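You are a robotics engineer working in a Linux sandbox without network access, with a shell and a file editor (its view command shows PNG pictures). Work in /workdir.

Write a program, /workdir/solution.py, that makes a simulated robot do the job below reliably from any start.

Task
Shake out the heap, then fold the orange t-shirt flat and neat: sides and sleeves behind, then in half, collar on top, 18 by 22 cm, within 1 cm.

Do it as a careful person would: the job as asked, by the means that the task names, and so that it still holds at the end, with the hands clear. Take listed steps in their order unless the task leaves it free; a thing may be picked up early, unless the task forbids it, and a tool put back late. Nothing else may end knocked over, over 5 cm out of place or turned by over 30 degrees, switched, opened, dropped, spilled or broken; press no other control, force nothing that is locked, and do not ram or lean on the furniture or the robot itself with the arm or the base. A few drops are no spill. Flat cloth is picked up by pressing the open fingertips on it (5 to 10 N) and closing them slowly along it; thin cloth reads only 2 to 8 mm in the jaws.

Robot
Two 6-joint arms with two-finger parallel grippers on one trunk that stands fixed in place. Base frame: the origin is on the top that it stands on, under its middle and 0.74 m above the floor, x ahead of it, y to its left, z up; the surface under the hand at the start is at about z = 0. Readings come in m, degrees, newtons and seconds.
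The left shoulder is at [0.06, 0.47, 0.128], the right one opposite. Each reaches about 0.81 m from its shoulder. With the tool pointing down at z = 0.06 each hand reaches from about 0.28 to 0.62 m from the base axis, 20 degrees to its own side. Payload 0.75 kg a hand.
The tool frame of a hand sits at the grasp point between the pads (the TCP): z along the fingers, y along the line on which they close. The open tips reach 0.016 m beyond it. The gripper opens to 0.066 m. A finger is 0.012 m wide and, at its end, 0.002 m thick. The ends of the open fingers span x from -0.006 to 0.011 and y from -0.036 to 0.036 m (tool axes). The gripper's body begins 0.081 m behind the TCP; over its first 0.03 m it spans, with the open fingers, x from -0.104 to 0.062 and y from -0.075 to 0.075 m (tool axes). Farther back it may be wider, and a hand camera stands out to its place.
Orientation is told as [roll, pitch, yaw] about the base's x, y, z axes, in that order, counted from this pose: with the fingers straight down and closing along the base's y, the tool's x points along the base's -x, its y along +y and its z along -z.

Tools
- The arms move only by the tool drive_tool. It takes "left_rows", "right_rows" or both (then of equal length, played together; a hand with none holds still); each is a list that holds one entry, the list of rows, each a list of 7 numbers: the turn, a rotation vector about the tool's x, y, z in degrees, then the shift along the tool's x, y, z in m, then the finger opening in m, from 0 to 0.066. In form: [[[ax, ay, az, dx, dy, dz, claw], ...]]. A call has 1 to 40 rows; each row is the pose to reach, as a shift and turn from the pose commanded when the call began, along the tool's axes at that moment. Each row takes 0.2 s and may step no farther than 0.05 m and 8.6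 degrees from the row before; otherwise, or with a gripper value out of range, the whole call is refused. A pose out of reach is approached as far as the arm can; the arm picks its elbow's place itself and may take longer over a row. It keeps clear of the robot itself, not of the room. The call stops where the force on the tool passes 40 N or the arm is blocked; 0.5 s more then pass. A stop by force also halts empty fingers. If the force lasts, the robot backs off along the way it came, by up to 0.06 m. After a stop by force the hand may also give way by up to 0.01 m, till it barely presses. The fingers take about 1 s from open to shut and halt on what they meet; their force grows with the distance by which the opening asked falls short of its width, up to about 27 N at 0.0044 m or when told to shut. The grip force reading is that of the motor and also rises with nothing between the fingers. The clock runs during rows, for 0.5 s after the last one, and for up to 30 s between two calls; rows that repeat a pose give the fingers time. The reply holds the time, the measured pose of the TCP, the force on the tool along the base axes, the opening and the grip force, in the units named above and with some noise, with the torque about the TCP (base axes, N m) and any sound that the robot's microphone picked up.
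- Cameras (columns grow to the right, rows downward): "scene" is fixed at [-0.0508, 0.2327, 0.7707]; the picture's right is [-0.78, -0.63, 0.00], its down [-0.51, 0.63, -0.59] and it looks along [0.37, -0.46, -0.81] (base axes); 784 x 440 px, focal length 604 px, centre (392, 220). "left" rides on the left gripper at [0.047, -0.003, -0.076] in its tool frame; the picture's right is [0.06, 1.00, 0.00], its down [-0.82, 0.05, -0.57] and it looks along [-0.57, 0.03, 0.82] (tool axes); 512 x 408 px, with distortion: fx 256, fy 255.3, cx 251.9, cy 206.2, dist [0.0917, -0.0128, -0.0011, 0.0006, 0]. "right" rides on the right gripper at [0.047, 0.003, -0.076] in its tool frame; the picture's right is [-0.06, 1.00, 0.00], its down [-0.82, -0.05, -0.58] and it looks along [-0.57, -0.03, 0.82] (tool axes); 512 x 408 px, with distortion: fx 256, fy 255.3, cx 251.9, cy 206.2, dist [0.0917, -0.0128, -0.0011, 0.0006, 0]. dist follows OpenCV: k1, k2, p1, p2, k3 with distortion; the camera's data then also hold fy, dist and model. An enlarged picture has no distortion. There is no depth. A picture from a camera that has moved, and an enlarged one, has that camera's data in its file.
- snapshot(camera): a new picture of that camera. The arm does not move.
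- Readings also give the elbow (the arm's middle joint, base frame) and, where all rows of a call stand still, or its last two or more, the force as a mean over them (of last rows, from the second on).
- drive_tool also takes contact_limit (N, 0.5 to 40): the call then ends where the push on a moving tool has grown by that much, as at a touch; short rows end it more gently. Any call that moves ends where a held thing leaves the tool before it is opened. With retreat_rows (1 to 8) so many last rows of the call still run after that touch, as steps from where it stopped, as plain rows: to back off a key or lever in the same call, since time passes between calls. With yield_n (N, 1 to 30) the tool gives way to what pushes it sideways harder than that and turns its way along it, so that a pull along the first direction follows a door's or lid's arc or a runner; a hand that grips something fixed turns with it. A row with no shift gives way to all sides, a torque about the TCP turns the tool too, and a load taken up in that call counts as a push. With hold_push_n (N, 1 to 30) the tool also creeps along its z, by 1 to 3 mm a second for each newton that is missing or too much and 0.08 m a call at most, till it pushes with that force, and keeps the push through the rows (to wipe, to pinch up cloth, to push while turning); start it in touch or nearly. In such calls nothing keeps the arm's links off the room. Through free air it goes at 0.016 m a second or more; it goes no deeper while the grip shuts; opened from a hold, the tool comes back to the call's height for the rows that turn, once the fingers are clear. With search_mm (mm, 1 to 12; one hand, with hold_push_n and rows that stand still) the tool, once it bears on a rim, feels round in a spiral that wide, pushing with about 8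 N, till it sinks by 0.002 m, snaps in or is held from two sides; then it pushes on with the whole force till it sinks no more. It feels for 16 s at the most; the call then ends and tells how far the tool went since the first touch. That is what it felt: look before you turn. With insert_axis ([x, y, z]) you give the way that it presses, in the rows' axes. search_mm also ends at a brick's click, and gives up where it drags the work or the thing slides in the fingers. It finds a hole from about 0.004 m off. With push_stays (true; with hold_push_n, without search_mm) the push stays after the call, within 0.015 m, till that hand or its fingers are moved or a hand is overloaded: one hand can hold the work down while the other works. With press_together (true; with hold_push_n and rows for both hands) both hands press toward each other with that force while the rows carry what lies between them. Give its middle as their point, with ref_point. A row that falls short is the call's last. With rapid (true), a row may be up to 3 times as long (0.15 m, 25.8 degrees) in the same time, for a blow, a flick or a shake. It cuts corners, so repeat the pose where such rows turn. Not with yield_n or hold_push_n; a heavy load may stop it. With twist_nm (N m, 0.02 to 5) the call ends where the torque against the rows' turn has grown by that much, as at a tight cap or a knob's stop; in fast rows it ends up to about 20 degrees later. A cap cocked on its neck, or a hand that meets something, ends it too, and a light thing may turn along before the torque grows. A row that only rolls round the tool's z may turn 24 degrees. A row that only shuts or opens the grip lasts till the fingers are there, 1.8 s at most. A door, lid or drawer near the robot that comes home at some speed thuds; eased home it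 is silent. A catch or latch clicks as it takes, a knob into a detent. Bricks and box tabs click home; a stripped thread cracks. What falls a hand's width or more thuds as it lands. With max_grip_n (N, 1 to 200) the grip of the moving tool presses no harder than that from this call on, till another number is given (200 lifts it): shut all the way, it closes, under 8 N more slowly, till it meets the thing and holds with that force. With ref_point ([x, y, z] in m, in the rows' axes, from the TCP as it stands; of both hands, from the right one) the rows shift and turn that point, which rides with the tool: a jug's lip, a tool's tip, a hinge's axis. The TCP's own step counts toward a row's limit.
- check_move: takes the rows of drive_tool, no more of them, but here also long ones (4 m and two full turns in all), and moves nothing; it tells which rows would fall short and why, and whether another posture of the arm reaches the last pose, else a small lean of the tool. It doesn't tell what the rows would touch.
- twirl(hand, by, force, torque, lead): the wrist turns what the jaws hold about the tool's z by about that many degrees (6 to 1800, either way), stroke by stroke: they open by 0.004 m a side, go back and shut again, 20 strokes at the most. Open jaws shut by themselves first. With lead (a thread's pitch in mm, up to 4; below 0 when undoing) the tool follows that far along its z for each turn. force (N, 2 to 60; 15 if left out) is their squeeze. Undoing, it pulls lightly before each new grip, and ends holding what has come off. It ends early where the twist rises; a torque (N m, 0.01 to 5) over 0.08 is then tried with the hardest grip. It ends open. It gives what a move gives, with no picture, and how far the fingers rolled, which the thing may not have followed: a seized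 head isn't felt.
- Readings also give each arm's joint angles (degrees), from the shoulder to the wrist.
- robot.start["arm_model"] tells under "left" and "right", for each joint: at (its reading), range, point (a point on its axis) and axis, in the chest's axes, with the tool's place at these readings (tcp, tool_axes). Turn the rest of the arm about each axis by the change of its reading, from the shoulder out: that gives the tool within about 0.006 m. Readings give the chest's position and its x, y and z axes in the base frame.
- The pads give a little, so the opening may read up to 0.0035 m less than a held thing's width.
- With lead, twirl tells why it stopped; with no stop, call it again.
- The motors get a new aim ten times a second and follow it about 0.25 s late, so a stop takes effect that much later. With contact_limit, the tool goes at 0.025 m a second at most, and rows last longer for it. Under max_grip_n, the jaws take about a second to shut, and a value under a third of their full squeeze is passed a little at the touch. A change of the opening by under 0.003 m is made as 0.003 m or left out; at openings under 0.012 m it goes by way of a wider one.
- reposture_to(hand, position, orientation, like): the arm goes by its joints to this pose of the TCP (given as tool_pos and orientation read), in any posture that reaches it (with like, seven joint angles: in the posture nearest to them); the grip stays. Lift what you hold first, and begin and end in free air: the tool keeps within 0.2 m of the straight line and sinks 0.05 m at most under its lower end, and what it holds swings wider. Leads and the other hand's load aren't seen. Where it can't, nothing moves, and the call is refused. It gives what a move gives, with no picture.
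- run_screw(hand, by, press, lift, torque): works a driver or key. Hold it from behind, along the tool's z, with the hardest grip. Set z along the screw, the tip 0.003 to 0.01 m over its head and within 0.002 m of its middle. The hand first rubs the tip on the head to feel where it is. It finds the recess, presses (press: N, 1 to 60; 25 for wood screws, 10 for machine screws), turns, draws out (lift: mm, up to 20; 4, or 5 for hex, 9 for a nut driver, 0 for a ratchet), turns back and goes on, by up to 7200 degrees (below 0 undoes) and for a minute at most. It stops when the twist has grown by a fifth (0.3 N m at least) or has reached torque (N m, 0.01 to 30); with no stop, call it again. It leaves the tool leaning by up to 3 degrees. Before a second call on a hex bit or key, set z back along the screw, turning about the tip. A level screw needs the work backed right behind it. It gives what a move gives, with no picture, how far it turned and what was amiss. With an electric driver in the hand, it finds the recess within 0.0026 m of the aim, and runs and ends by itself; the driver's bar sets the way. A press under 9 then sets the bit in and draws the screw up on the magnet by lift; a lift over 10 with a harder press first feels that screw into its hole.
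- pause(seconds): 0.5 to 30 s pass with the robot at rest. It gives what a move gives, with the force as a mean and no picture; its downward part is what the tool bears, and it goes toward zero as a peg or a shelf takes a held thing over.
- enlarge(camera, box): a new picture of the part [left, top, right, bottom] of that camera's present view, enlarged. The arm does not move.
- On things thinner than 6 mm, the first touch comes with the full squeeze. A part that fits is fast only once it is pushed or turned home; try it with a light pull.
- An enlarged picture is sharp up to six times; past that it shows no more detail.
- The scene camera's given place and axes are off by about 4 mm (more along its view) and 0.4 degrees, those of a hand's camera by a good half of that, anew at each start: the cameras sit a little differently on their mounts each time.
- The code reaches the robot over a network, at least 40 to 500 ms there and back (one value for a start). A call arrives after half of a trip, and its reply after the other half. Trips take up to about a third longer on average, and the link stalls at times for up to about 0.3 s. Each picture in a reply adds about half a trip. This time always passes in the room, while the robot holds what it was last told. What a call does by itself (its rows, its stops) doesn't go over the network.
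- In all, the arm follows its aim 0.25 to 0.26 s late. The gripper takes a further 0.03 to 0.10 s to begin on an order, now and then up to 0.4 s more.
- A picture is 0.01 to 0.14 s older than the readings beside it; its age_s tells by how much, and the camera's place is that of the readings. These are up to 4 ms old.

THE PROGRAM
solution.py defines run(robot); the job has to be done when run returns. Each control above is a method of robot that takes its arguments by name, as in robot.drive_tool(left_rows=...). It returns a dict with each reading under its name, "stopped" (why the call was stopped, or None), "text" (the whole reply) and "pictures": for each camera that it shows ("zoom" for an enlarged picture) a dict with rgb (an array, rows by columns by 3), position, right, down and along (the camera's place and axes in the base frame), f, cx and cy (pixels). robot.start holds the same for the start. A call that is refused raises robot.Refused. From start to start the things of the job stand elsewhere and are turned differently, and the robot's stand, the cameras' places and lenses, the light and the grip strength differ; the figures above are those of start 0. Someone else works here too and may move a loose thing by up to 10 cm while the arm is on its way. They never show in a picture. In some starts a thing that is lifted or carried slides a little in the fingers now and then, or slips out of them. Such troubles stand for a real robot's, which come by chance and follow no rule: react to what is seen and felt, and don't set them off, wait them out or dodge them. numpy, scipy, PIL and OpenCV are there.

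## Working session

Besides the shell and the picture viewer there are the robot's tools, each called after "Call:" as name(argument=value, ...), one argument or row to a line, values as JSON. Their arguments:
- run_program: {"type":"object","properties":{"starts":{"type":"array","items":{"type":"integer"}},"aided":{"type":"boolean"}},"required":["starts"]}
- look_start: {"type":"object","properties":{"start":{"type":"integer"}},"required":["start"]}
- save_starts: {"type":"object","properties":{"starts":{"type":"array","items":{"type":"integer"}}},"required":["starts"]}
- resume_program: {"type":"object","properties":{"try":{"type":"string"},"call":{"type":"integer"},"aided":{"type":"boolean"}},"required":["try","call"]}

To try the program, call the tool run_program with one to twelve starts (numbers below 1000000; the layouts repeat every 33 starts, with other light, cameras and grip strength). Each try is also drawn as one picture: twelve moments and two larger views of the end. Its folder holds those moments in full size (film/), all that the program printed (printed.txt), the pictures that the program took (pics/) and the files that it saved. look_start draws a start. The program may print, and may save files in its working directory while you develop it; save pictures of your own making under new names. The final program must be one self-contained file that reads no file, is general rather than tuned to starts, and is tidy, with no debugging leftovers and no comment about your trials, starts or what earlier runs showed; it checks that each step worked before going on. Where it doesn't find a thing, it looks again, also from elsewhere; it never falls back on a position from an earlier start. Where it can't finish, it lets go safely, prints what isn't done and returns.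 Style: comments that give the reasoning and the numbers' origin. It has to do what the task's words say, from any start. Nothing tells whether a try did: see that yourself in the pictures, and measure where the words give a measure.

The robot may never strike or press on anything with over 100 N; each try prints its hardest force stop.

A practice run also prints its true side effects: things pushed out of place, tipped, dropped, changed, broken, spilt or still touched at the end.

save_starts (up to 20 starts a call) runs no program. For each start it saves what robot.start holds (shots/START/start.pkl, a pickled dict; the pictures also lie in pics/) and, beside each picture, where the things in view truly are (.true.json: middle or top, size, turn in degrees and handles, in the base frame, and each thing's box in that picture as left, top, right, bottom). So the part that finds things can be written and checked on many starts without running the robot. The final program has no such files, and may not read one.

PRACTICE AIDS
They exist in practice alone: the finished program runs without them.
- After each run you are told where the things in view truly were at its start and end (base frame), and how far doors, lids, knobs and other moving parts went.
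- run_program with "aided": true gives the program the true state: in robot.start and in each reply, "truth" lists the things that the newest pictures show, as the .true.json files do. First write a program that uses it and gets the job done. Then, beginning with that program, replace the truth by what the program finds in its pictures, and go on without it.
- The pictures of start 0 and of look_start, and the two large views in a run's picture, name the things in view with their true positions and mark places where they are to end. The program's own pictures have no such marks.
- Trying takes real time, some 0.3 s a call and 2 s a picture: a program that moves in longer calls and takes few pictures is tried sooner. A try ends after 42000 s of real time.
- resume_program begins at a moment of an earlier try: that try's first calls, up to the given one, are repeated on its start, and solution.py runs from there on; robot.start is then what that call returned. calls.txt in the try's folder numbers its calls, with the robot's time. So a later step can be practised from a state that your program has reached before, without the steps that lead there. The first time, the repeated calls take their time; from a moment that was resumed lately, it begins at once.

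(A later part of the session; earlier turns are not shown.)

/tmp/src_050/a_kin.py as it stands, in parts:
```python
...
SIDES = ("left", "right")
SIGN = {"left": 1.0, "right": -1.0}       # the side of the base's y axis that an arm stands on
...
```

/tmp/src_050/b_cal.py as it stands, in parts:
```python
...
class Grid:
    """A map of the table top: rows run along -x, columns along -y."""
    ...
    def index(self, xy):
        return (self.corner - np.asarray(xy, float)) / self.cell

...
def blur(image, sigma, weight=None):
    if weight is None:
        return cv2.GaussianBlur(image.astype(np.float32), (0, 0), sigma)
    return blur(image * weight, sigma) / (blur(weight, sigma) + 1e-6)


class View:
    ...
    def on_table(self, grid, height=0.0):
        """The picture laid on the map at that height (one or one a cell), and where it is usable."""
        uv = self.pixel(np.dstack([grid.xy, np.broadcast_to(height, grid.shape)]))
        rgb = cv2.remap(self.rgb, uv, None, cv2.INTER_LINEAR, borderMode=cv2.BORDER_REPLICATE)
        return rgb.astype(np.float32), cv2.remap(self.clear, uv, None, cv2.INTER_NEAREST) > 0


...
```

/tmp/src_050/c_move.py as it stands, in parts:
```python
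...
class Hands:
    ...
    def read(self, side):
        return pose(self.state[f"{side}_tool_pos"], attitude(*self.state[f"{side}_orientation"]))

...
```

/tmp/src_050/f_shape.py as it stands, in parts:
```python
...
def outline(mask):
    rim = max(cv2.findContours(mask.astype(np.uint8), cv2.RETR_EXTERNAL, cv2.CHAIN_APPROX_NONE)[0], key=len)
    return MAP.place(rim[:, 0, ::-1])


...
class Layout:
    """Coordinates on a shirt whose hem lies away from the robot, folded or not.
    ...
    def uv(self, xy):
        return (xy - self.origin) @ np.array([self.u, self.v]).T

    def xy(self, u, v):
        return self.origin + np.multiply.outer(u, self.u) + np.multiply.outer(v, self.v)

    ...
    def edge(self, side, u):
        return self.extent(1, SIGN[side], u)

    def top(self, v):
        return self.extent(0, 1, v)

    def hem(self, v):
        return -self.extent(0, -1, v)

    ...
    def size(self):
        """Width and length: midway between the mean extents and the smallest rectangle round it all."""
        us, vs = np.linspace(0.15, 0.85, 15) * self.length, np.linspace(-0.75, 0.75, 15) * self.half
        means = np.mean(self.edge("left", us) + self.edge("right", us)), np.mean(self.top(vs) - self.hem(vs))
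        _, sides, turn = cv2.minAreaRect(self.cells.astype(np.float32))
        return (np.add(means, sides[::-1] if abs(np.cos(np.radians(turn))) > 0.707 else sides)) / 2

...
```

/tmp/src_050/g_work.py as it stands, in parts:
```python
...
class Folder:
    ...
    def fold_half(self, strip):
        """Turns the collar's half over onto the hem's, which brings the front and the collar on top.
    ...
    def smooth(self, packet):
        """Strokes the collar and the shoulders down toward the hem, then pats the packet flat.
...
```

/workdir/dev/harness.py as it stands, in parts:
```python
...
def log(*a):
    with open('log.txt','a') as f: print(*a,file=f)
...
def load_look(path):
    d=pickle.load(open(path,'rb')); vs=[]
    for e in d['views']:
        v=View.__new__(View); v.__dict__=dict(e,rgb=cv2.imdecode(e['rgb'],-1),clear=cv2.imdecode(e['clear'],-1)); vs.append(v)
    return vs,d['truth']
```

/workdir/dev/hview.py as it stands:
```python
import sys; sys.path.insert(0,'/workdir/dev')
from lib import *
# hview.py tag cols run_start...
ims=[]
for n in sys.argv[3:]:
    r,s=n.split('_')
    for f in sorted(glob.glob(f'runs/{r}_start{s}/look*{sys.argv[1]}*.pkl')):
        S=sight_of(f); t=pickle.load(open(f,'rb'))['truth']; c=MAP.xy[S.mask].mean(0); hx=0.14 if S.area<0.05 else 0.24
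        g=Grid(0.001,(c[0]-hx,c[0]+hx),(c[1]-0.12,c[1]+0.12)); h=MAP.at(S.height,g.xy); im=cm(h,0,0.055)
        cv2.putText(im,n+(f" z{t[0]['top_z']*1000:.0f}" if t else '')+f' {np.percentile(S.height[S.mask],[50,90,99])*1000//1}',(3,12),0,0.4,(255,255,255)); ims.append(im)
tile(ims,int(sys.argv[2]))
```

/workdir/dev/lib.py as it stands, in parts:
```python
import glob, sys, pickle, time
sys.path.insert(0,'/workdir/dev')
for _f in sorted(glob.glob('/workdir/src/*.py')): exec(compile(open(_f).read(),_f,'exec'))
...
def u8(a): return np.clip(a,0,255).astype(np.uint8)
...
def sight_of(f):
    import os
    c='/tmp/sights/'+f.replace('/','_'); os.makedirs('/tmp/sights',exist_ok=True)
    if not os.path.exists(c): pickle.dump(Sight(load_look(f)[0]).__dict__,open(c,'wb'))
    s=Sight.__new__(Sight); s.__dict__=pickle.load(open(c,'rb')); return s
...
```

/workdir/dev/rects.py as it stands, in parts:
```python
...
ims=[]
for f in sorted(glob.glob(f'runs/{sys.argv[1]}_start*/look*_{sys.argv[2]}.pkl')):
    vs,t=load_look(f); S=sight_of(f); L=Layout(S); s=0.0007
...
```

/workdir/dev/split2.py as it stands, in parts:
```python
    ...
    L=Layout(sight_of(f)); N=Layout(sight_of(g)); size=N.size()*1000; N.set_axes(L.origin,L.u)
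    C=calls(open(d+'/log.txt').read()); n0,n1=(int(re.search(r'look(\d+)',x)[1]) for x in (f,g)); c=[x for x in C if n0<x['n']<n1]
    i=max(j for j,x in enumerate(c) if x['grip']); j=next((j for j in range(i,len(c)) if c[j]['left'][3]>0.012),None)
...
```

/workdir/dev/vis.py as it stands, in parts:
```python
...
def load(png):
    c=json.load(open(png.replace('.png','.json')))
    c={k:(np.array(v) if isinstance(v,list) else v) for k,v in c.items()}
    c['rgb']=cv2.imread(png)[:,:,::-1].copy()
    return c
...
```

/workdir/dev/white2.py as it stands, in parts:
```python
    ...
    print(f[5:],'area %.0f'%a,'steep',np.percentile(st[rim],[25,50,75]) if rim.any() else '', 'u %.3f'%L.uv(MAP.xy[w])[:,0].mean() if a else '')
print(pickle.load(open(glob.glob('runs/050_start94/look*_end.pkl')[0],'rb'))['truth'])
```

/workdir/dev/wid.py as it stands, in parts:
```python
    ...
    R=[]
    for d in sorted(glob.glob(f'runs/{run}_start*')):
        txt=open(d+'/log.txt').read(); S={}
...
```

View /tmp/m.png

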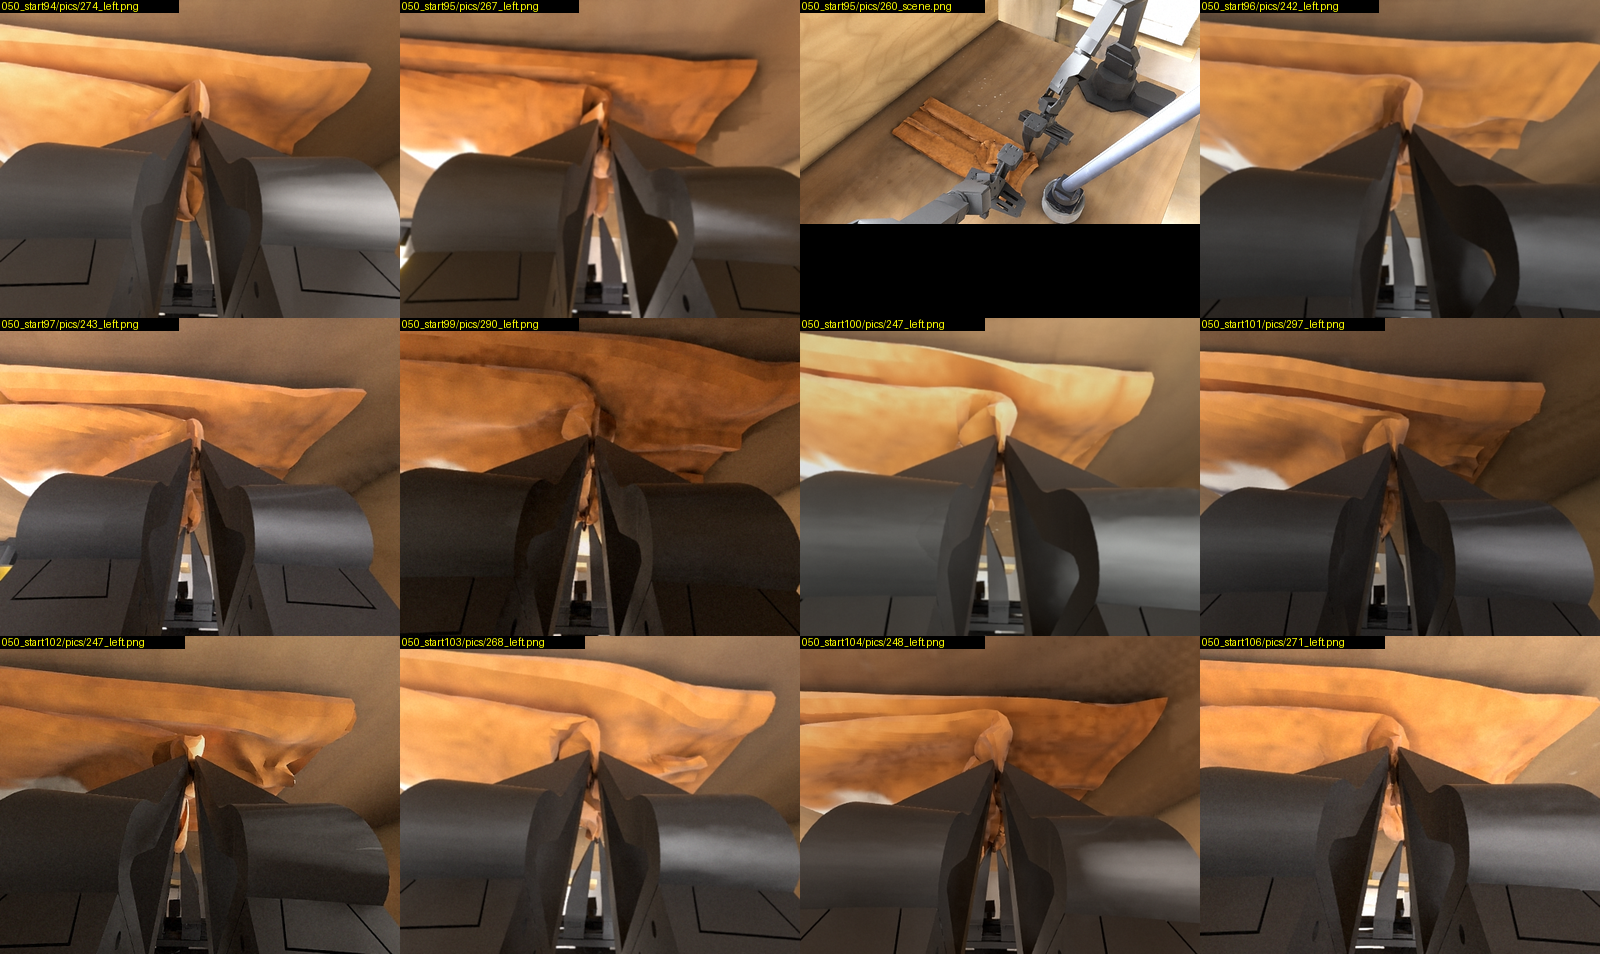

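```bash
cd /workdir; cat > dev/lreg.py <<'E'
import sys; sys.path.insert(0,'/workdir/dev')
from lib import *
np.set_printoptions(precision=1)
A=[]
names='start nfold len meantop griptop hemmean hemmin openlen wl wr | mine mean rect c2c afterfold'.split()
for run in sys.argv[1:]:
    R=[]
    for d in sorted(glob.glob(f'runs/{run}_start*')):
        fs=sorted(glob.glob(d+'/look*fold_half.pkl')); e=glob.glob(d+'/look*_end.pkl')
        if not fs or not e: continue
        L=Layout(sight_of(fs[-1])); E=Layout(sight_of(e[0])); O=Layout(sight_of(sorted(glob.glob(d+'/look*fold_sidel.pkl'))[-1])); vs=np.linspace(-0.07,0.07,15)
        sm=glob.glob(d+'/look*smooth.pkl'); M=Layout(sight_of(sm[0])) if sm else E
        g=[L.top(SIGN[s]*(np.median(L.edge(s,np.linspace(0.36,0.39,7)))-0.016)) for s in SIDES]
        w=[eval(l[l.index('['):]) for l in open(d+'/log.txt') if l.startswith('PINCH')][-1]
        t=pickle.load(open(e[0],'rb'))['truth']; c2c=np.nan
        if t: c=np.array(t[0]['corners'])[:,:2]; dd=np.linalg.norm(c-np.roll(c,1,0),axis=1); c2c=max((dd[0]+dd[2])/2,(dd[1]+dd[3])/2)
        out=np.r_[np.linspace(-0.075,-0.045,5),np.linspace(0.045,0.075,5)]
        R.append(np.r_[int(d.split('start')[1]),len(fs),1000*np.r_[L.length,L.top(vs).mean(),np.mean(g),L.hem(out).mean(),L.cells[:,0].min(),O.length,w,E.size()[1],np.mean(E.top(out)-E.hem(out)),max(cv2.minAreaRect(E.cells.astype(np.float32))[1]),c2c,np.mean(M.top(out)-M.hem(out))]])
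    R=np.array(R); print(names); print(R); print(R.mean(0),R.std(0,ddof=1),sep='\n'); R=R[R[:,1]==1]; A.append(R-R.mean(0))
A=np.vstack(A); np.set_printoptions(precision=2); print(np.corrcoef(A[:,2:].T)[8:,:8])
for xs in ([],[2],[3],[4],[5],[7],[3,5],[4,5],[2,4,5],[4,5,7]):
    for y in (11,12):
        if xs: c,res,*_=np.linalg.lstsq(A[:,xs],A[:,y],rcond=None); print(y,xs,c,np.sqrt(res/(len(A)-2-len(xs))),end='   ')
        else: print(y,A[:,y].std(ddof=2),end='   ')
    print()
E
python3 dev/lreg.py 046 050
```

```text
['start', 'nfold', 'len', 'meantop', 'griptop', 'hemmean', 'hemmin', 'openlen', 'wl', 'wr', '|', 'mine', 'mean', 'rect', 'c2c', 'afterfold']
[[ 82.    1.  427.9 415.3 410.5  -0.4  -6.9 431.5   3.6   3.4 224.  222.6 228.  213.6 222.6]
 [ 83.    1.  430.2 419.9 422.3  -1.2  -7.4 432.4   4.2   7.3 220.6 216.5 228.7 214.4 216.5]
 [ 84.    1.  434.9 421.2 419.5  -2.9 -10.8 437.5   3.1   2.3 228.7 228.2 234.7 218.5 228.2]
 [ 85.    1.  424.3 417.4 411.    0.2  -5.9 427.    3.5   4.2 218.3 212.8 224.  210.6 212.8]
 [ 86.    1.  432.3 419.3 418.1  -0.8  -3.4 429.4   7.3   7.9 230.5 230.6 234.7 228.6 230.6]
 [ 87.    1.  436.3 426.3 420.9   0.1  -3.2 437.3   4.2   3.  215.  212.6 220.  213.5 212.6]
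 [ 88.    1.  436.7 417.1 422.8  -4.8 -15.7 436.1   3.2   2.1 219.4 214.6 227.  208.3 214.6]
 [ 89.    1.  433.6 423.5 423.1   1.4  -5.8 431.6   3.3   4.2 218.2 211.9 223.1 209.3 211.9]
 [ 90.    1.  437.2 423.2 420.4   0.1  -5.  430.6   3.1   2.1 214.6 214.1 218.2 212.7 214.1]
 [ 91.    1.  441.  431.7 426.7  -2.2  -4.7 436.5   2.9   3.4 212.7 202.6 225.5 194.  202.6]
 [ 92.    1.  440.3 427.8 431.4  -2.   -5.  434.2   3.3   2.4 216.5 216.4 218.7 207.2 216.4]
 [ 93.    1.  435.  423.5 418.1  -2.6  -9.8 430.4   4.    8.6 224.4 218.2 229.7 214.1 218.2]]
[ 87.5   1.  434.2 422.2 420.4  -1.2  -7.  432.9   3.8   4.2 220.2 216.8 226.  212.1 216.8]
[3.6 0.  4.9 4.8 5.8 1.7 3.6 3.4 1.2 2.4 5.6 7.5 5.6 8.  7.5]
['start', 'nfold', 'len', 'meantop', 'griptop', 'hemmean', 'hemmin', 'openlen', 'wl', 'wr', '|', 'mine', 'mean', 'rect', 'c2c', 'afterfold']
[[100.    1.  439.3 427.2 422.9  -0.6  -7.1 435.4   3.1   3.9 226.3 220.4 231.6 215.7 217.4]
 [101.    1.  440.5 425.  420.   -1.8 -11.6 438.5   2.8   3.8 226.8 219.4 233.2 214.6 216.3]
 [102.    1.  432.5 423.1 418.   -1.4  -3.5 430.9   2.6   3.9 224.  221.  231.6 218.1 214.4]
 [103.    1.  425.7 416.9 417.4  -1.8  -8.9 417.9   3.8   2.7 231.2 226.5 238.  224.1 222.9]
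 [104.    1.  435.2 426.4 422.5  -2.4  -7.7 434.9   2.6   3.8 224.3 219.3 229.  215.8 214.3]
 [106.    1.  433.1 421.8 414.   -0.2  -1.2 430.1   3.6   4.3 226.6 225.2 230.5 218.7 220.7]
 [ 94.    1.  426.7 418.  416.7  -1.6  -4.3 420.6   3.5   3.8 220.9 217.  227.4 211.7 215. ]
 [ 95.    1.  434.5 424.4 418.   -2.8  -5.5 431.6   4.4   3.5 215.6 215.2 218.  209.  214.2]
 [ 96.    1.  428.9 418.1 417.8  -1.6  -4.8 427.8   3.7   3.5 225.1 223.8 228.9 216.7 219.5]
 [ 97.    1.  427.6 419.7 417.2  -2.3  -8.8 427.4   3.7   4.1 222.7 221.  228.  218.9 215.8]
 [ 99.    3.  423.  405.7 402.1  -2.1  -8.2 432.9   2.7   4.4 235.6 234.1 242.  223.1 229. ]]
[ 99.7   1.2 431.5 420.6 417.   -1.7  -6.5 429.8   3.3   3.8 225.4 222.1 230.7 216.9 218.1]
[3.9 0.6 5.7 6.1 5.6 0.8 3.  6.2 0.6 0.5 5.2 5.2 6.1 4.4 4.6]
[[-0.25 -0.44 -0.32 -0.05 -0.27 -0.15  0.36  0.38]
 [-0.31 -0.52 -0.37 -0.02 -0.08 -0.19  0.49  0.25]
 [-0.2  -0.35 -0.23 -0.16 -0.35 -0.11  0.21  0.36]
 [-0.39 -0.51 -0.4   0.18 -0.01 -0.29  0.59  0.38]
 [-0.3  -0.53 -0.37 -0.03 -0.1  -0.21  0.55  0.25]]
11 6.069505075652157   12 5.363250997894587   
11 [2] [-0.37] [5.93]   12 [2] [-0.21] [5.39]   
11 [3] [-0.72] [5.32]   12 [3] [-0.43] [5.16]   
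11 [4] [-0.48] [5.79]   12 [4] [-0.26] [5.36]   
11 [5] [-0.07] [6.23]   12 [5] [-0.61] [5.43]   
11 [7] [-0.23] [6.11]   12 [7] [-0.12] [5.47]   
11 [3, 5] [-0.72 -0.05] [5.47]   12 [3, 5] [-0.43 -0.6 ] [5.23]   
11 [4, 5] [-0.53 -0.59] [5.89]   12 [4, 5] [-0.34 -0.95] [5.34]   
11 [2, 4, 5] [-0.11 -0.44 -0.6 ] [6.05]   12 [2, 4, 5] [-0.09 -0.28 -0.96] [5.49]   
11 [4, 5, 7] [-0.5  -0.61 -0.06] [6.06]   12 [4, 5, 7] [-0.33 -0.96 -0.04] [5.49]   
```

```bash
cd /workdir; grep -nE '^(STEP|PINCH|CARRY|MOVED True)' runs/050_start{94,95,99,101,103,106}/log.txt | awk -F: '{print $1,$3}' | awk '{s=$1; sub(/.*start/,"",s); sub(/\/.*/,"",s); if($2=="STEP") printf "\n%s %s", s,$3; else printf " %s %s %s %s", $2,$3,$4,$5}' | grep -vE 'PINCH True .* CARRY True' ; ls runs/050_start99/pics | tail -75 | grep png | tr '\n' ' '; grep -E -A12 '^STEP fold_half' runs/050_start99/log.txt | head -0; awk '/^STEP fold_half/{f=1} f' runs/050_start99/log.txt | grep -E -B3 '^SNAP fold_half (down|shut)' | cut -c1-150
```

```text
94 shake_out PINCH True [0.0038, 0.0058]
94 smooth
94 end
95 shake_out PINCH True [0.0032, 0.0052]
95 open_collar PINCH False [0.0016, 0.0029] CARRY True  
95 smooth
95 end
99 shake_out PINCH True [0.0034, 0.0044]
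99 fold_half PINCH False [0.0, 0.0027] CARRY False  
99 fold_half PINCH False [0.0017, 0.0041] CARRY False  
99 smooth
99 end
101 shake_out PINCH True [0.0034, 0.0043]
101 smooth
101 end
103 shake_out PINCH True [0.0034, 0.0044]
103 open_collar PINCH False [0.0, 0.0025] CARRY False  
103 smooth
103 end
106 shake_out PINCH True [0.0034, 0.0078]
106 smooth
106 end
246_right.png 248_left.png 249_right.png 251_left.png 252_right.png 259_scene.png 261_left.png 265_left.png 266_right.png 267_scene.png 269_left.png 270_right.png 272_left.png 273_right.png 275_left.png 276_right.png 283_scene.png 285_left.png 290_left.png 295_left.png 296_right.png 297_scene.png 299_left.png 300_right.png 302_left.png 303_right.png 305_left.png 306_right.png 309_scene.png 324_left.png 325_right.png 326_scene.png 328_left.png 329_right.png 331_left.png 332_right.png 334_left.png 335_right.png     l tips [122.353  59.131   7.574] off [ 2.8 -1.2  1.7] F [0.0, -0.3, 8.0] w 0.0415 0.0 lag [ 0.2  0.   0.4  1.2 -0.2 -1.5]
    r tips [112.386 -64.373   8.161] off [-0.  -0.1  1.7] F [-0.5, -2.2, 11.2] w 0.0422 0.1 lag [-0.   0.4 -0.1  0.5  0.1 -0.4]
MOVED False 
SNAP fold_half down hands [[410, 54], [420, -70]] own [[16, 30], [10, -13], [308, 30], [299, -24]] neck [422, -14] corners [[436, -62], [6, -83], [10,
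--
    l tips [139.399  59.424   7.673] off [-5.1 -0.9  1.8] F [-4.0, 3.9, 7.3] w 0.0 1.2 lag [-0.7  0.3 -0.2 -0.5  0.2  0.2]
    r tips [132.17  -64.109   8.209] off [-5.2  0.3  1.8] F [-3.2, -5.5, 6.6] w 0.0027 33.3 lag [-0.7  0.3  0.1  0.6 -0.4 -0.5]
PINCH False [0.0, 0.0027]
SNAP fold_half shut hands [[393, 54], [400, -69]] own [[17, 31], [11, -11], [311, 30], [301, -24]] neck [419, -18] corners [[396, -85], [7, -82], [12,
--
    l tips [129.205  56.341   7.664] off [ 1.1 -1.7  2.8] F [0.7, 0.1, 8.9] w 0.0422 0.1 lag [-0.   0.2  0.5  1.3 -0.4 -1.7]
    r tips [137.759 -59.815   8.832] off [2.7 1.5 2.3] F [0.8, -0.8, 10.3] w 0.0422 0.1 lag [ 0.4  0.1  0.3 -0.1 -0.1  0.3]
MOVED False 
SNAP fold_half down hands [[403, 53], [395, -63]] own [[17, 30], [11, -14], [304, 33], [295, -21]] neck [414, -11] corners [[400, -75], [8, -84], [11,
--
    l tips [147.931  56.047   7.544] off [-5.2 -2.1  2.7] F [-2.9, 4.5, 9.6] w 0.0017 33.2 lag [-0.8  0.4 -0.2 -0.3  0.5 -0. ]
    r tips [155.574 -59.909   8.657] off [-4.5  1.3  2.2] F [-3.1, -3.0, 8.4] w 0.0041 23.4 lag [-0.7  0.4 -0.2  0.3  0.3 -0.4]
PINCH False [0.0017, 0.0041]
SNAP fold_half shut hands [[384, 53], [377, -63]] own [[17, 30], [11, -14], [304, 33], [296, -22]] neck [402, -17] corners [[392, -69], [8, -84], [11,
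--
    l tips [143.432  52.666   7.653] off [2.3 0.  3.6] F [-0.8, -0.4, 10.3] w 0.0422 0.1 lag [ 0.3  0.5  0.1  0.8 -0.4 -0.9]
    r tips [146.666 -53.351   8.794] off [5.5 2.2 6.3] F [0.6, -2.0, 11.8] w 0.0415 0.0 lag [ 0.6  0.6  0.3  0.2 -0.1  0.1]
MOVED False 
SNAP fold_half down hands [[388, 45], [383, -61]] own [[16, 32], [10, -11], [301, 30], [289, -25]] neck [406, -20] corners [[391, -73], [5, -81], [11,
--
    l tips [161.801  49.248   7.424] off [-4.4 -3.1  3.4] F [-3.4, 5.7, 11.0] w 0.0027 32.9 lag [-0.7  0.4  0.1 -0.1  0.1 -0.1]
    r tips [163.612 -51.446   8.777] off [-2.6  4.3  6.3] F [-3.4, -3.8, 13.6] w 0.0044 26.5 lag [-0.4  0.6  0.2 -1.   0.   0.8]
PINCH True [0.0027, 0.0044]
SNAP fold_half shut hands [[369, 42], [366, -59]] own [[16, 32], [10, -11], [300, 32], [289, -24]] neck [391, -24] corners [[365, -81], [5, -81], [11,
```

```bash
cd /workdir; cat > dev/gripview.py <<'E'
import sys; sys.path.insert(0,'/workdir/dev')
from lib import *
import re
ims=[]
for d in sorted(glob.glob(f'runs/{sys.argv[1]}_start*')):
    H=re.findall(r'SNAP fold_half down hands (\[\[.*?\]\])',open(d+'/log.txt').read()); W=re.findall(r'SNAP fold_half shut .* w (\[.*\])',open(d+'/log.txt').read())
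    for n,f in enumerate(sorted(glob.glob(d+'/look*_fold_half.pkl'))):
        vs,t=load_look(f); S=sight_of(f); L=Layout(S); s=0.0007
        U,Vv=np.meshgrid(np.arange(0.28,0.46,s),np.arange(0.115,-0.115,-s),indexing='ij'); xy=L.xy(U,Vv)
        g=Grid(0.001,(0.04,0.35),(-0.2,0.2)); rgb,_=vs[0].on_table(g,0.012); im=u8(rgb*(150/np.median(rgb[...,1]))); Y=im[...,1].astype(np.float32); im=u8(im*0.9+(1.0*(Y-blur(Y,12)))[...,None]); ix=g.index(xy).astype(np.float32); im=cv2.remap(im,ix[...,1],ix[...,0],1)
        px=lambda uv:np.c_[(0.115-uv[:,1])/s,(uv[:,0]-0.28)/s].round().astype(np.int32)
        cv2.polylines(im,[px(L.uv(outline(S.mask)))],True,(0,255,0))
        if n<len(H):
            for u,v in np.array(eval(H[n]))/1000:
                for du in (-0.021,0.021): cv2.polylines(im,[px(np.array([[u+du,v-0.006],[u+du,v+0.006]]))],False,(0,0,255),2)
        cv2.putText(im,d[14:]+' '+(W[n] if n<len(W) else ''),(3,12),0,0.45,(0,0,0)); ims.append(im)
tile(ims,5)
E
python3 dev/gripview.py 050
```

```text
(no output)
```

View /tmp/m.png

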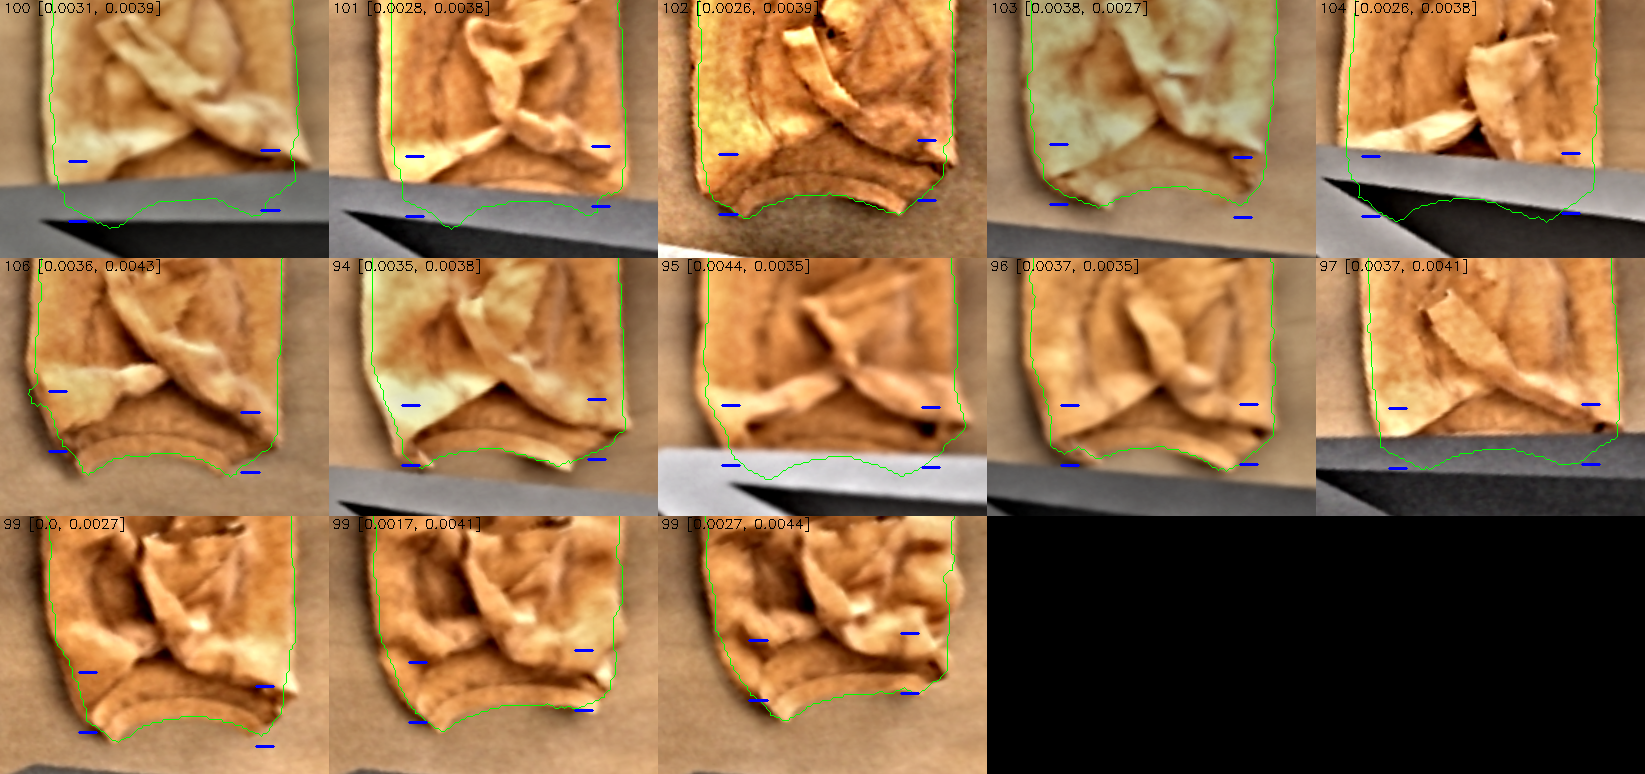

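```bash
cd /workdir; python3 dev/hview.py smooth 6 050_94 050_95 050_96 050_99 050_102 050_104; cp /tmp/m.png /tmp/a.png; python3 dev/hview.py end 6 050_94 050_95 050_96 050_99 050_102 050_104; python3 -c "
import cv2,numpy as np
a,b=cv2.imread('/tmp/a.png'),cv2.imread('/tmp/m.png'); cv2.imwrite('/tmp/m.png',np.vstack([a,b]))"
```

```text
(no output)
```

View /tmp/m.png

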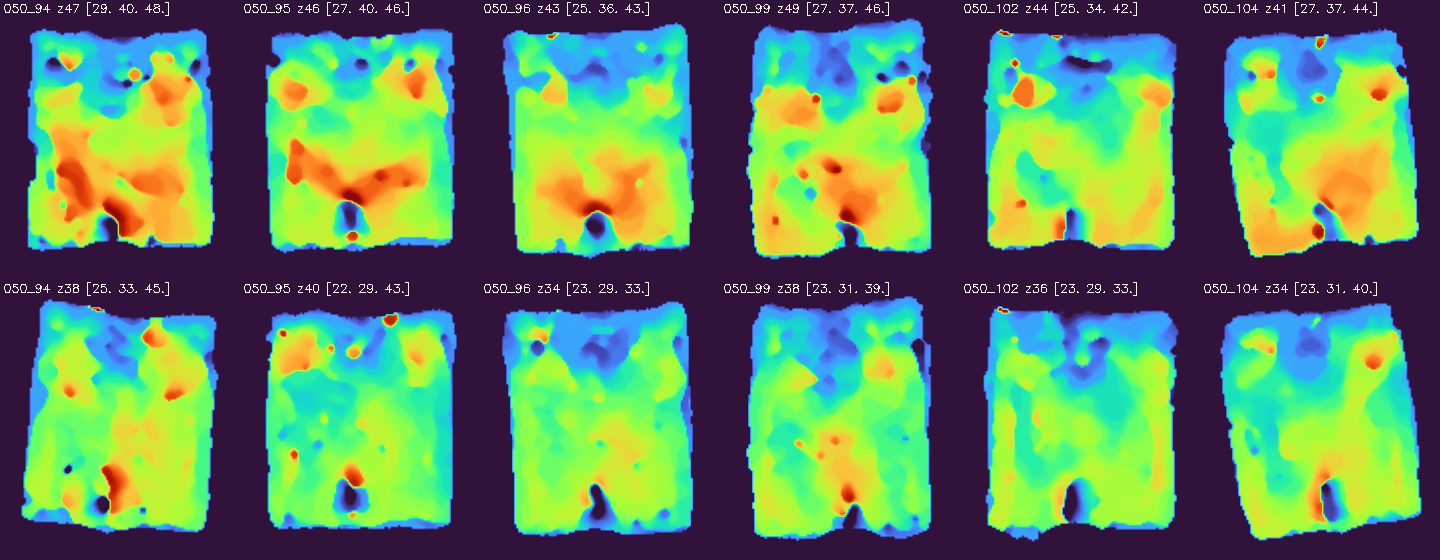

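```bash
cd /workdir; cat src/a_kin.py src/b_cal.py
```

```text
import copy

import cv2
import numpy as np
from scipy import ndimage, optimize

SIDES = ("left", "right")
SIGN = {"left": 1.0, "right": -1.0}       # the side of the base's y axis that an arm stands on
JOINTS = [0, 1, 3, 4, 5, 6]               # the third of the seven listed joints is a dummy
TIP = 0.016                               # the fingertips reach this far beyond the TCP
WIDE = 0.066                              # the fingers' full opening
UP = np.array([0.0, 0.0, 1.0])


class Unfinished(Exception):
    """The job cannot be taken further; the text says what is missing."""


# ---------------------------------------------------------------- geometry

def unit(v):
    v = np.asarray(v, float)
    return v / max(np.linalg.norm(v), 1e-12)


def rotation(vector):
    return cv2.Rodrigues(np.asarray(vector, float))[0]


def rotation_vector(R):
    return cv2.Rodrigues(np.ascontiguousarray(R))[0].ravel()


def pose(position, R):
    T = np.eye(4)
    T[:3, :3], T[:3, 3] = R, position
    return T


def attitude(roll, pitch, yaw):
    """Tool axes for an orientation as the robot tells it, in degrees."""
    a, b, c = np.radians([roll, pitch, yaw])
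    return rotation([0, 0, c]) @ rotation([0, b, 0]) @ rotation([a, 0, 0]) @ np.diag([-1.0, 1.0, -1.0])


def gap(A, B):
    """Distance (m) and angle (degrees) between two poses."""
    turn = rotation_vector(A[:3, :3].T @ B[:3, :3])
    return np.linalg.norm(A[:3, 3] - B[:3, 3]), np.degrees(np.linalg.norm(turn))


def between(A, B, share):
    """A pose on the way from A to B, with the fingertips on a straight line."""
    R = A[:3, :3] @ rotation(share * rotation_vector(A[:3, :3].T @ B[:3, :3]))
    return pose(tips(A) + share * (tips(B) - tips(A)) - TIP * R[:, 2], R)


def tips(T):
    return T[:3, 3] + TIP * T[:3, 2]


def shifted(T, by):
    return pose(T[:3, 3] + by, T[:3, :3])


def body(T):
    """The corners of the gripper's body at that pose, by its stated extents."""
    corners = [(x, y, z) for x in (-0.104, 0.062) for y in (-0.075, 0.075) for z in (-0.081, -0.111)]
    return np.array(corners) @ T[:3, :3].T + T[:3, 3]


class Arm:
    """One arm's kinematics from robot.start. Joint angles are in radians.

    `offset` is what the true joint angles have beyond the readings; Calibration finds it.
    """

    def __init__(self, start, side):
        model, chest = start["arm_model"][side], np.array(start["chest position"])
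        self.rest = np.radians(model["at"])[JOINTS]
        self.points = np.array(model["point"])[JOINTS] + chest
        self.axes = np.array([unit(a) for a in np.array(model["axis"])[JOINTS]])
        u, _, vt = np.linalg.svd(np.array(model["tool_axes"]).T)
        self.tool = pose(np.array(model["tcp"]) + chest, u @ vt)
        self.shoulder = self.points[1]
        self.offset = np.zeros(6)
        # Keep 3 degrees off the joints' ends, and the elbow at 28 degrees or more:
        # it is straight at 11, where a small step of the tool needs a large one of the joints.
        self.low, self.high = np.radians(np.array(model["range"])[JOINTS] + [3.0, -3.0]).T
        self.low[2] = np.radians(28.0)

    def chain(self, q):
        """The tool's pose, and each joint's point and axis."""
        T, points, axes = np.eye(4), np.empty((6, 3)), np.empty((6, 3))
        for j in range(6):
            points[j] = T[:3, :3] @ self.points[j] + T[:3, 3]
            axes[j] = T[:3, :3] @ self.axes[j]
            R = rotation(self.axes[j] * (q[j] - self.rest[j]))
            T = T @ pose(self.points[j] - R @ self.points[j], R)
        return T @ self.tool, points, axes

    def read_pose(self, q):
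        return self.chain(q)[0]

    def true_pose(self, q):
        return self.chain(q + self.offset)[0]

    def solve(self, goal, q, true=True):
        """Joint readings near q that put the fingertips where goal has them, or None.

        Where a joint is at its end the tool leans instead, by choice about the line on which the
        jaws close, as that keeps both tips level, but not till its body comes near the table.
        """
        offset, q = self.offset if true else 0.0, np.clip(q, self.low, self.high)
        W = goal[:3, :3] @ np.diag([0.02, 0.005, 0.02]) @ goal[:3, :3].T
        for _ in range(30):
            T, points, axes = self.chain(q + offset)
            error = np.r_[tips(goal) - tips(T), W @ rotation_vector(goal[:3, :3] @ T[:3, :3].T)]
            J = np.vstack([np.cross(axes, tips(T) - points).T, W @ axes.T])
            step = np.linalg.solve(J.T @ J + 1e-6 * np.eye(6), J.T @ error)
            bounds = np.maximum(self.low - q, -0.25), np.minimum(self.high - q, 0.25)
            if (step < bounds[0]).any() or (step > bounds[1]).any():
                step = optimize.lsq_linear(1e3 * J, 1e3 * error, bounds, method="bvls").x
            if np.abs(step).max() < 3e-4:
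                break
            q = q + step
        return q if np.linalg.norm(error[:3]) < 0.002 and body(T)[:, 2].min() > 0.015 else None

    def reach(self, goal, true=True):
        """Joint readings for goal in the usual posture (elbow up, wrist bent down), or None."""
        out = goal[:2, 3] - self.shoulder[:2]
        handed = -np.sign(self.axes[0][2])            # 1 where the waist turns clockwise
        waist = -handed * np.arctan2(out[1], out[0])
        yaw = np.arctan2(-goal[0, 1], goal[1, 1])
        roll = (waist + handed * yaw + np.pi) % (2 * np.pi) - np.pi
        return self.solve(goal, np.clip([waist, 0.2, 1.4, 0.0, 1.3, roll], self.low, self.high), true)


# ---------------------------------------------------------------- pictures

class Grid:
    """A map of the table top: rows run along -x, columns along -y."""

    def __init__(self, cell, x=(0.03, 0.63), y=(-0.42, 0.42)):
        self.cell, self.corner = cell, np.array([x[1], y[1]])
        self.shape = (round((x[1] - x[0]) / cell), round((y[1] - y[0]) / cell))
        self.xy = self.place(np.moveaxis(np.indices(self.shape), 0, -1))

    def place(self, index):
        return self.corner - self.cell * np.asarray(index, float)

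    def index(self, xy):
        return (self.corner - np.asarray(xy, float)) / self.cell

    def at(self, image, xy):
        index = np.moveaxis(self.index(xy), -1, 0)
        return ndimage.map_coordinates(image.astype(np.float32), index.reshape(2, -1), order=1).reshape(index.shape[1:])


def disc(radius):
    size = 2 * max(1, round(radius)) + 1
    return cv2.getStructuringElement(cv2.MORPH_ELLIPSE, (size, size))


def blur(image, sigma, weight=None):
    if weight is None:
        return cv2.GaussianBlur(image.astype(np.float32), (0, 0), sigma)
    return blur(image * weight, sigma) / (blur(weight, sigma) + 1e-6)


class View:
    """One picture, with its camera's place as read and as calibrated."""

    def __init__(self, camera, picture, q=None):
        self.camera, self.q = camera, q
        self.rgb = np.ascontiguousarray(picture["rgb"], np.uint8)
        self.focal = np.array([picture["f"], picture.get("fy", picture["f"])])
        self.centre = np.array([picture["cx"], picture["cy"]])
        self.dist = np.array(picture["dist"] if picture.get("dist") is not None else np.zeros(5), float)
        u, _, vt = np.linalg.svd(np.array([picture[k] for k in ("right", "down", "along")]).T)
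        self.read = pose(picture["position"], u @ vt)
        self.true = self.read.copy()
        self.own = np.zeros(6)                  # this view's small turn and shift beyond the arm's offsets
        self.clear = np.ones(self.rgb.shape[:2], np.uint8)

    def mask_fingers(self, tool, opening=WIDE):
        """Each open finger covers a wedge from its tip down to a corner of the picture."""
        for side in (-1, 1):
            tip = self.pixel(tool[:3, :3] @ [0.008, side * (opening / 2 - 0.004), TIP + 0.003] + tool[:3, 3], self.read)
            wedge = np.array([[0, -8], [300, 12], [300, 400], [105, 400], [-3, 30]]) * [side, 1] + tip
            cv2.fillPoly(self.clear, [np.round(wedge).astype(np.int32)], 0)

    def pixel(self, points, T=None):
        T = self.true if T is None else T
        local = (np.asarray(points, np.float32) - T[:3, 3].astype(np.float32)) @ T[:3, :3].astype(np.float32)
        depth = np.maximum(local[..., 2], 1e-3)
        x, y = np.clip(local[..., 0] / depth, -1.5, 1.5), np.clip(local[..., 1] / depth, -1.5, 1.5)
        k1, k2, p1, p2, k3 = self.dist.astype(np.float32)
        r2 = x * x + y * y
        bend = 1 + r2 * (k1 + r2 * (k2 + r2 * k3))
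        bent = np.stack([x * bend + 2 * p1 * x * y + p2 * (r2 + 2 * x * x),
                         y * bend + p1 * (r2 + 2 * y * y) + 2 * p2 * x * y], -1)
        return (self.centre - 0.5 + self.focal * bent).astype(np.float32)

    def rays(self, points):
        """Directions, in the camera's axes, in which it sees these points."""
        return (points - self.true[:3, 3]) @ self.true[:3, :3]

    def on_table(self, grid, height=0.0):
        """The picture laid on the map at that height (one or one a cell), and where it is usable."""
        uv = self.pixel(np.dstack([grid.xy, np.broadcast_to(height, grid.shape)]))
        rgb = cv2.remap(self.rgb, uv, None, cv2.INTER_LINEAR, borderMode=cv2.BORDER_REPLICATE)
        return rgb.astype(np.float32), cv2.remap(self.clear, uv, None, cv2.INTER_NEAREST) > 0


def redness(rgb):
    """log(red / blue): about 0.7 on the wood, 1.2 on the shirt and 0 on the robot."""
    return np.log((rgb[..., 0] + 3) / (rgb[..., 2] + 3))


def texture(rgb, usable, cell):
    """Detail between 1.5 and 6 mm (weave, grain, crumbs, seams) at an even contrast."""
    robot = (blur(redness(rgb), 1.0) < 0.25) & (rgb[..., 1] < 215)
    robot = cv2.morphologyEx(robot.astype(np.uint8), cv2.MORPH_OPEN, disc(0.004 / cell))
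    weight = cv2.erode((usable & (robot == 0)).astype(np.uint8), disc(0.005 / cell)).astype(np.float32)
    light = np.log(rgb[..., 1] + 10)
    fine = max(0.0013, 0.8 * cell) / cell
    detail = blur(light, fine, weight) - blur(light, 4 * fine, weight)
    return weight * detail / np.sqrt(blur(detail ** 2, 5 * fine, weight) + 0.004 ** 2), weight


def orange_blob(view, grid):
    """The largest patch that is clearly redder than the wood round it, or None."""
    rgb, usable = view.on_table(grid)
    red = blur(redness(rgb), 1.0)
    usable = usable & (red > 0.1)
    if usable.sum() * grid.cell ** 2 < 0.05:
        return None
    terms = np.dstack([np.ones(grid.shape), grid.xy, blur(np.log(rgb[..., 1] + 10), 0.03 / grid.cell, usable)])
    wood = usable
    for _ in range(4):
        over = red - terms @ np.linalg.lstsq(terms[wood], red[wood], rcond=None)[0]
        wood = usable & (over < 0.1) & (over > -0.2)
    blob = cv2.morphologyEx((usable & (over > 0.25)).astype(np.uint8), cv2.MORPH_OPEN, disc(1))
    labels, count = ndimage.label(cv2.morphologyEx(blob, cv2.MORPH_CLOSE, disc(0.02 / grid.cell)))
    if count == 0:
        return None
    blob = ndimage.binary_fill_holes(labels == 1 + np.argmax(np.bincount(labels.ravel())[1:]))
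    return blob if blob.sum() * grid.cell ** 2 > 0.004 else None


# ---------------------------------------------------------------- calibration

class Calibration:
    """Finds the joints' offsets and the cameras' seats from pictures of the same table.

    The readings put a hand's camera up to 6 degrees wrong, or 5 cm on the table. A constant offset
    in each joint explains nearly all of it, and all views must agree on where the wood's grain lies.
    Unknowns: for each hand 6 offsets and its camera's turn and shift; then the scene camera's.
    """

    FIRST = {"left": 0, "right": 12, "scene": 24}
    OWN = np.r_[np.radians([0.15] * 3), [0.0005] * 3]       # play that differs from view to view

    def __init__(self, arms):
        self.arms = arms
        # The spreads are the robot's stated errors. The joints that lift the arm can be off by
        # little, or the fingertips would be centimetres off rather than millimetres.
        hand = np.r_[np.radians([2.5, 1.0, 1.0, 5.0, 2.0, 3.0]), np.radians([0.2] * 3), [0.0016] * 3]
        scene = np.r_[np.radians([0.35] * 3), [0.004, 0.004, 0.008]]
        self.mean = np.zeros(30)
        self.information = np.diag(np.r_[hand, hand, scene] ** -2.0)

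    def place(self, view, x=None):
        """Sets the view's true pose; returns how it turns and shifts with each unknown."""
        x = self.mean if x is None else x
        first, T, slope = self.FIRST[view.camera], view.read, np.zeros((6, 30))
        if view.camera != "scene":
            arm = self.arms[view.camera]
            tool, points, axes = arm.chain(view.q + x[first:first + 6])
            T = tool @ np.linalg.inv(arm.read_pose(view.q)) @ T
            slope[:, first:first + 6] = np.vstack([axes.T, np.cross(axes, T[:3, 3] - points).T])
            first += 6
        slope[:3, first:first + 3] = slope[3:, first + 3:first + 6] = T[:3, :3]
        T = T @ pose(x[first + 3:first + 6], rotation(x[first:first + 3]))
        view.true = pose(T[:3, 3] + view.own[3:], rotation(view.own[:3]) @ T[:3, :3])
        return slope

    def adjust(self, views, matches, x):
        """Least squares, robust to wrong matches. Returns the unknowns and their information.

        A match is (view a, view b, rays in a, rays in b, height, its doubt, covariance on the map).
        """
        size = 30 + 6 * len(views)
        prior = np.zeros((size, size))
        prior[:30, :30] = self.information
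        prior[30:, 30:] = np.diag(np.tile(self.OWN, len(views)) ** -2.0)
        for width in (6.0, 3.0, 2.0, 1.5, 1.5):
            slopes = np.zeros((len(views), 6, size))
            for k, view in enumerate(views):
                slopes[k, :, :30] = self.place(view, x)
                slopes[k, :, 30 + 6 * k:36 + 6 * k] = np.eye(6)
            H = prior.copy()
            g = prior @ np.concatenate([x - self.mean] + [view.own for view in views])
            for a, b, rays_a, rays_b, height, doubt, covariance in matches:
                (spot_a, lean_a, J_a), (spot_b, lean_b, J_b) = (
                    self.footprint(views[a], rays_a, height), self.footprint(views[b], rays_b, height))
                parallax = (lean_a - lean_b) * doubt[:, None]
                W = np.linalg.inv(covariance + parallax[:, :, None] * parallax[:, None, :])
                miss, J = spot_a - spot_b, np.concatenate([J_a, -J_b], 2)
                W /= (1 + np.einsum("ni,nij,nj->n", miss, W, miss) / width ** 2)[:, None, None]
                both, JW = np.vstack([slopes[a], slopes[b]]), np.einsum("nik,nij->njk", J, W)
                H += both.T @ np.einsum("njk,njl->kl", JW, J) @ both
                g += both.T @ np.einsum("njk,nj->k", JW, miss)
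            step = -np.linalg.solve(H, g)
            x = x + step[:30]
            for k, view in enumerate(views):
                view.own = view.own + step[30 + 6 * k:36 + 6 * k]
        for view in views:
            self.place(view, x)
        return x, np.linalg.inv(np.linalg.inv(H)[:30, :30])

    @staticmethod
    def footprint(view, rays, height):
        """Where rays meet a height, their lean, and how that spot moves with the camera."""
        rays = rays @ view.true[:3, :3].T
        arm = rays * ((height - view.true[2, 3]) / rays[:, 2])[:, None]
        lean = rays[:, :2] / rays[:, 2:]
        flatten = np.concatenate([np.broadcast_to(np.eye(2), (len(rays), 2, 2)), -lean[:, :, None]], 2)
        return view.true[:2, 3] + arm[:, :2], lean, np.concatenate([np.cross(arm[:, None], flatten), flatten], 2)

    def blob_matches(self, views):
        """The heap's middle as one rough point that all views share, about 4 cm up."""
        grid, rays = Grid(0.004, (-0.02, 0.62)), {}
        for k, view in enumerate(views):
            blob = orange_blob(view, grid)
            if blob is not None and view.on_table(grid)[1][ndimage.binary_dilation(blob, iterations=2)].mean() > 0.97:
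                rays[k] = view.rays(np.r_[grid.xy[blob].mean(0), 0.0][None])
        doubt = np.eye(2)[None] * 0.012 ** 2 * max(1, len(rays) / 2)
        return [(a, b, rays[a], rays[b], np.array([0.04]), np.array([0.01]), doubt) for a in rays for b in rays if a < b]

    def patch_matches(self, views, cell, search, cloth):
        """Matches patches of grain or weave between all pairs of views; cloth tells where that lies."""
        grid = Grid(cell, (0.04, 0.58))
        maps = [texture(*view.on_table(grid), cell) for view in views]
        half, span = 11, round(search / cell)
        full = [cv2.blur(weight, (2 * half + 1,) * 2) for _, weight in maps]
        rim = half + span
        spots = np.mgrid[rim:grid.shape[0] - rim:2 * half, rim:grid.shape[1] - rim:2 * half].reshape(2, -1).T
        matches = []
        for a in range(len(views)):
            for b in range(a + 1, len(views)):
                found = []
                for r, c in spots[(full[a][tuple(spots.T)] > 0.95) & (full[b][tuple(spots.T)] > 0.8)]:
                    score = cv2.matchTemplate(maps[b][0][r - rim:r + rim + 1, c - rim:c + rim + 1],
                                              maps[a][0][r - half:r + half + 1, c - half:c + half + 1],
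                                              cv2.TM_CCORR_NORMED)
                    peak = sharp_peak(score)
                    if peak is not None:
                        found.append((r, c, *(peak[0] - span), *peak[1].ravel()))
                if found:
                    found = np.array(found)
                    here, there = grid.place(found[:, :2]), grid.place(found[:, :2] + found[:, 2:4])
                    on_cloth = cloth(here) | cloth(there)
                    matches.append((a, b, views[a].rays(np.c_[here, np.zeros(len(here))]),
                                    views[b].rays(np.c_[there, np.zeros(len(here))]),
                                    np.where(on_cloth, 0.008, 0.0), np.where(on_cloth, 0.03, 0.0003),
                                    found[:, 4:].reshape(-1, 2, 2) * cell ** 2 * len(views) / 2))
        return matches

    def update(self, views, first):
        """Registers the views of one look and keeps what they tell. Returns the number of matches."""
        x = self.mean
        for view in views:
            self.place(view)
        rough = self.blob_matches(views) if first else []
        if rough:
            x, _ = self.adjust(views, rough, x)
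        levels = [(0.003, 0.036), (0.003, 0.018), (0.002, 0.010)] if first else []
        for cell, search in levels + [(0.0015, 0.006)]:
            grid = Grid(0.004)
            blobs = [blob for blob in (orange_blob(view, grid) for view in views) if blob is not None]
            near = cv2.dilate((sum(blobs, np.zeros(grid.shape)) >= 2).astype(np.uint8), disc(4))
            matches = self.patch_matches(views, cell, search, lambda xy: grid.at(near, xy) > 0.5)
            x, information = self.adjust(views, matches + (rough if search > 0.015 else []), x)
        self.mean, self.information = x, information
        for side, arm in self.arms.items():
            arm.offset = x[self.FIRST[side]:self.FIRST[side] + 6].copy()
        return sum(len(match[2]) for match in matches)


def sharp_peak(score):
    """The best match to a fraction of a cell, with its covariance; grain fixes one direction only."""
    r, c = np.unravel_index(np.argmax(score), score.shape)
    if not (0 < r < len(score) - 1 and 0 < c < score.shape[1] - 1 and 0.45 < score[r, c] < 0.999):
        return None
    s = score[r - 1:r + 2, c - 1:c + 2].astype(float)
    mixed = (s[0, 2] + s[2, 0] - s[0, 0] - s[2, 2]) / 4
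    a, d = 2 * s[1, 1] - s[0, 1] - s[2, 1] + 0.002, 2 * s[1, 1] - s[1, 0] - s[1, 2] + 0.002
    if a * d - mixed ** 2 < 1e-5:
        return None
    spread = np.array([[d, -mixed], [-mixed, a]]) / (a * d - mixed ** 2)
    shift = np.clip(spread @ [s[2, 1] - s[0, 1], s[1, 2] - s[1, 0]] / 2, -1, 1)
    return shift + [r, c], spread * 0.06 * (1.1 - s[1, 1]) + 0.02 * np.eye(2)
```

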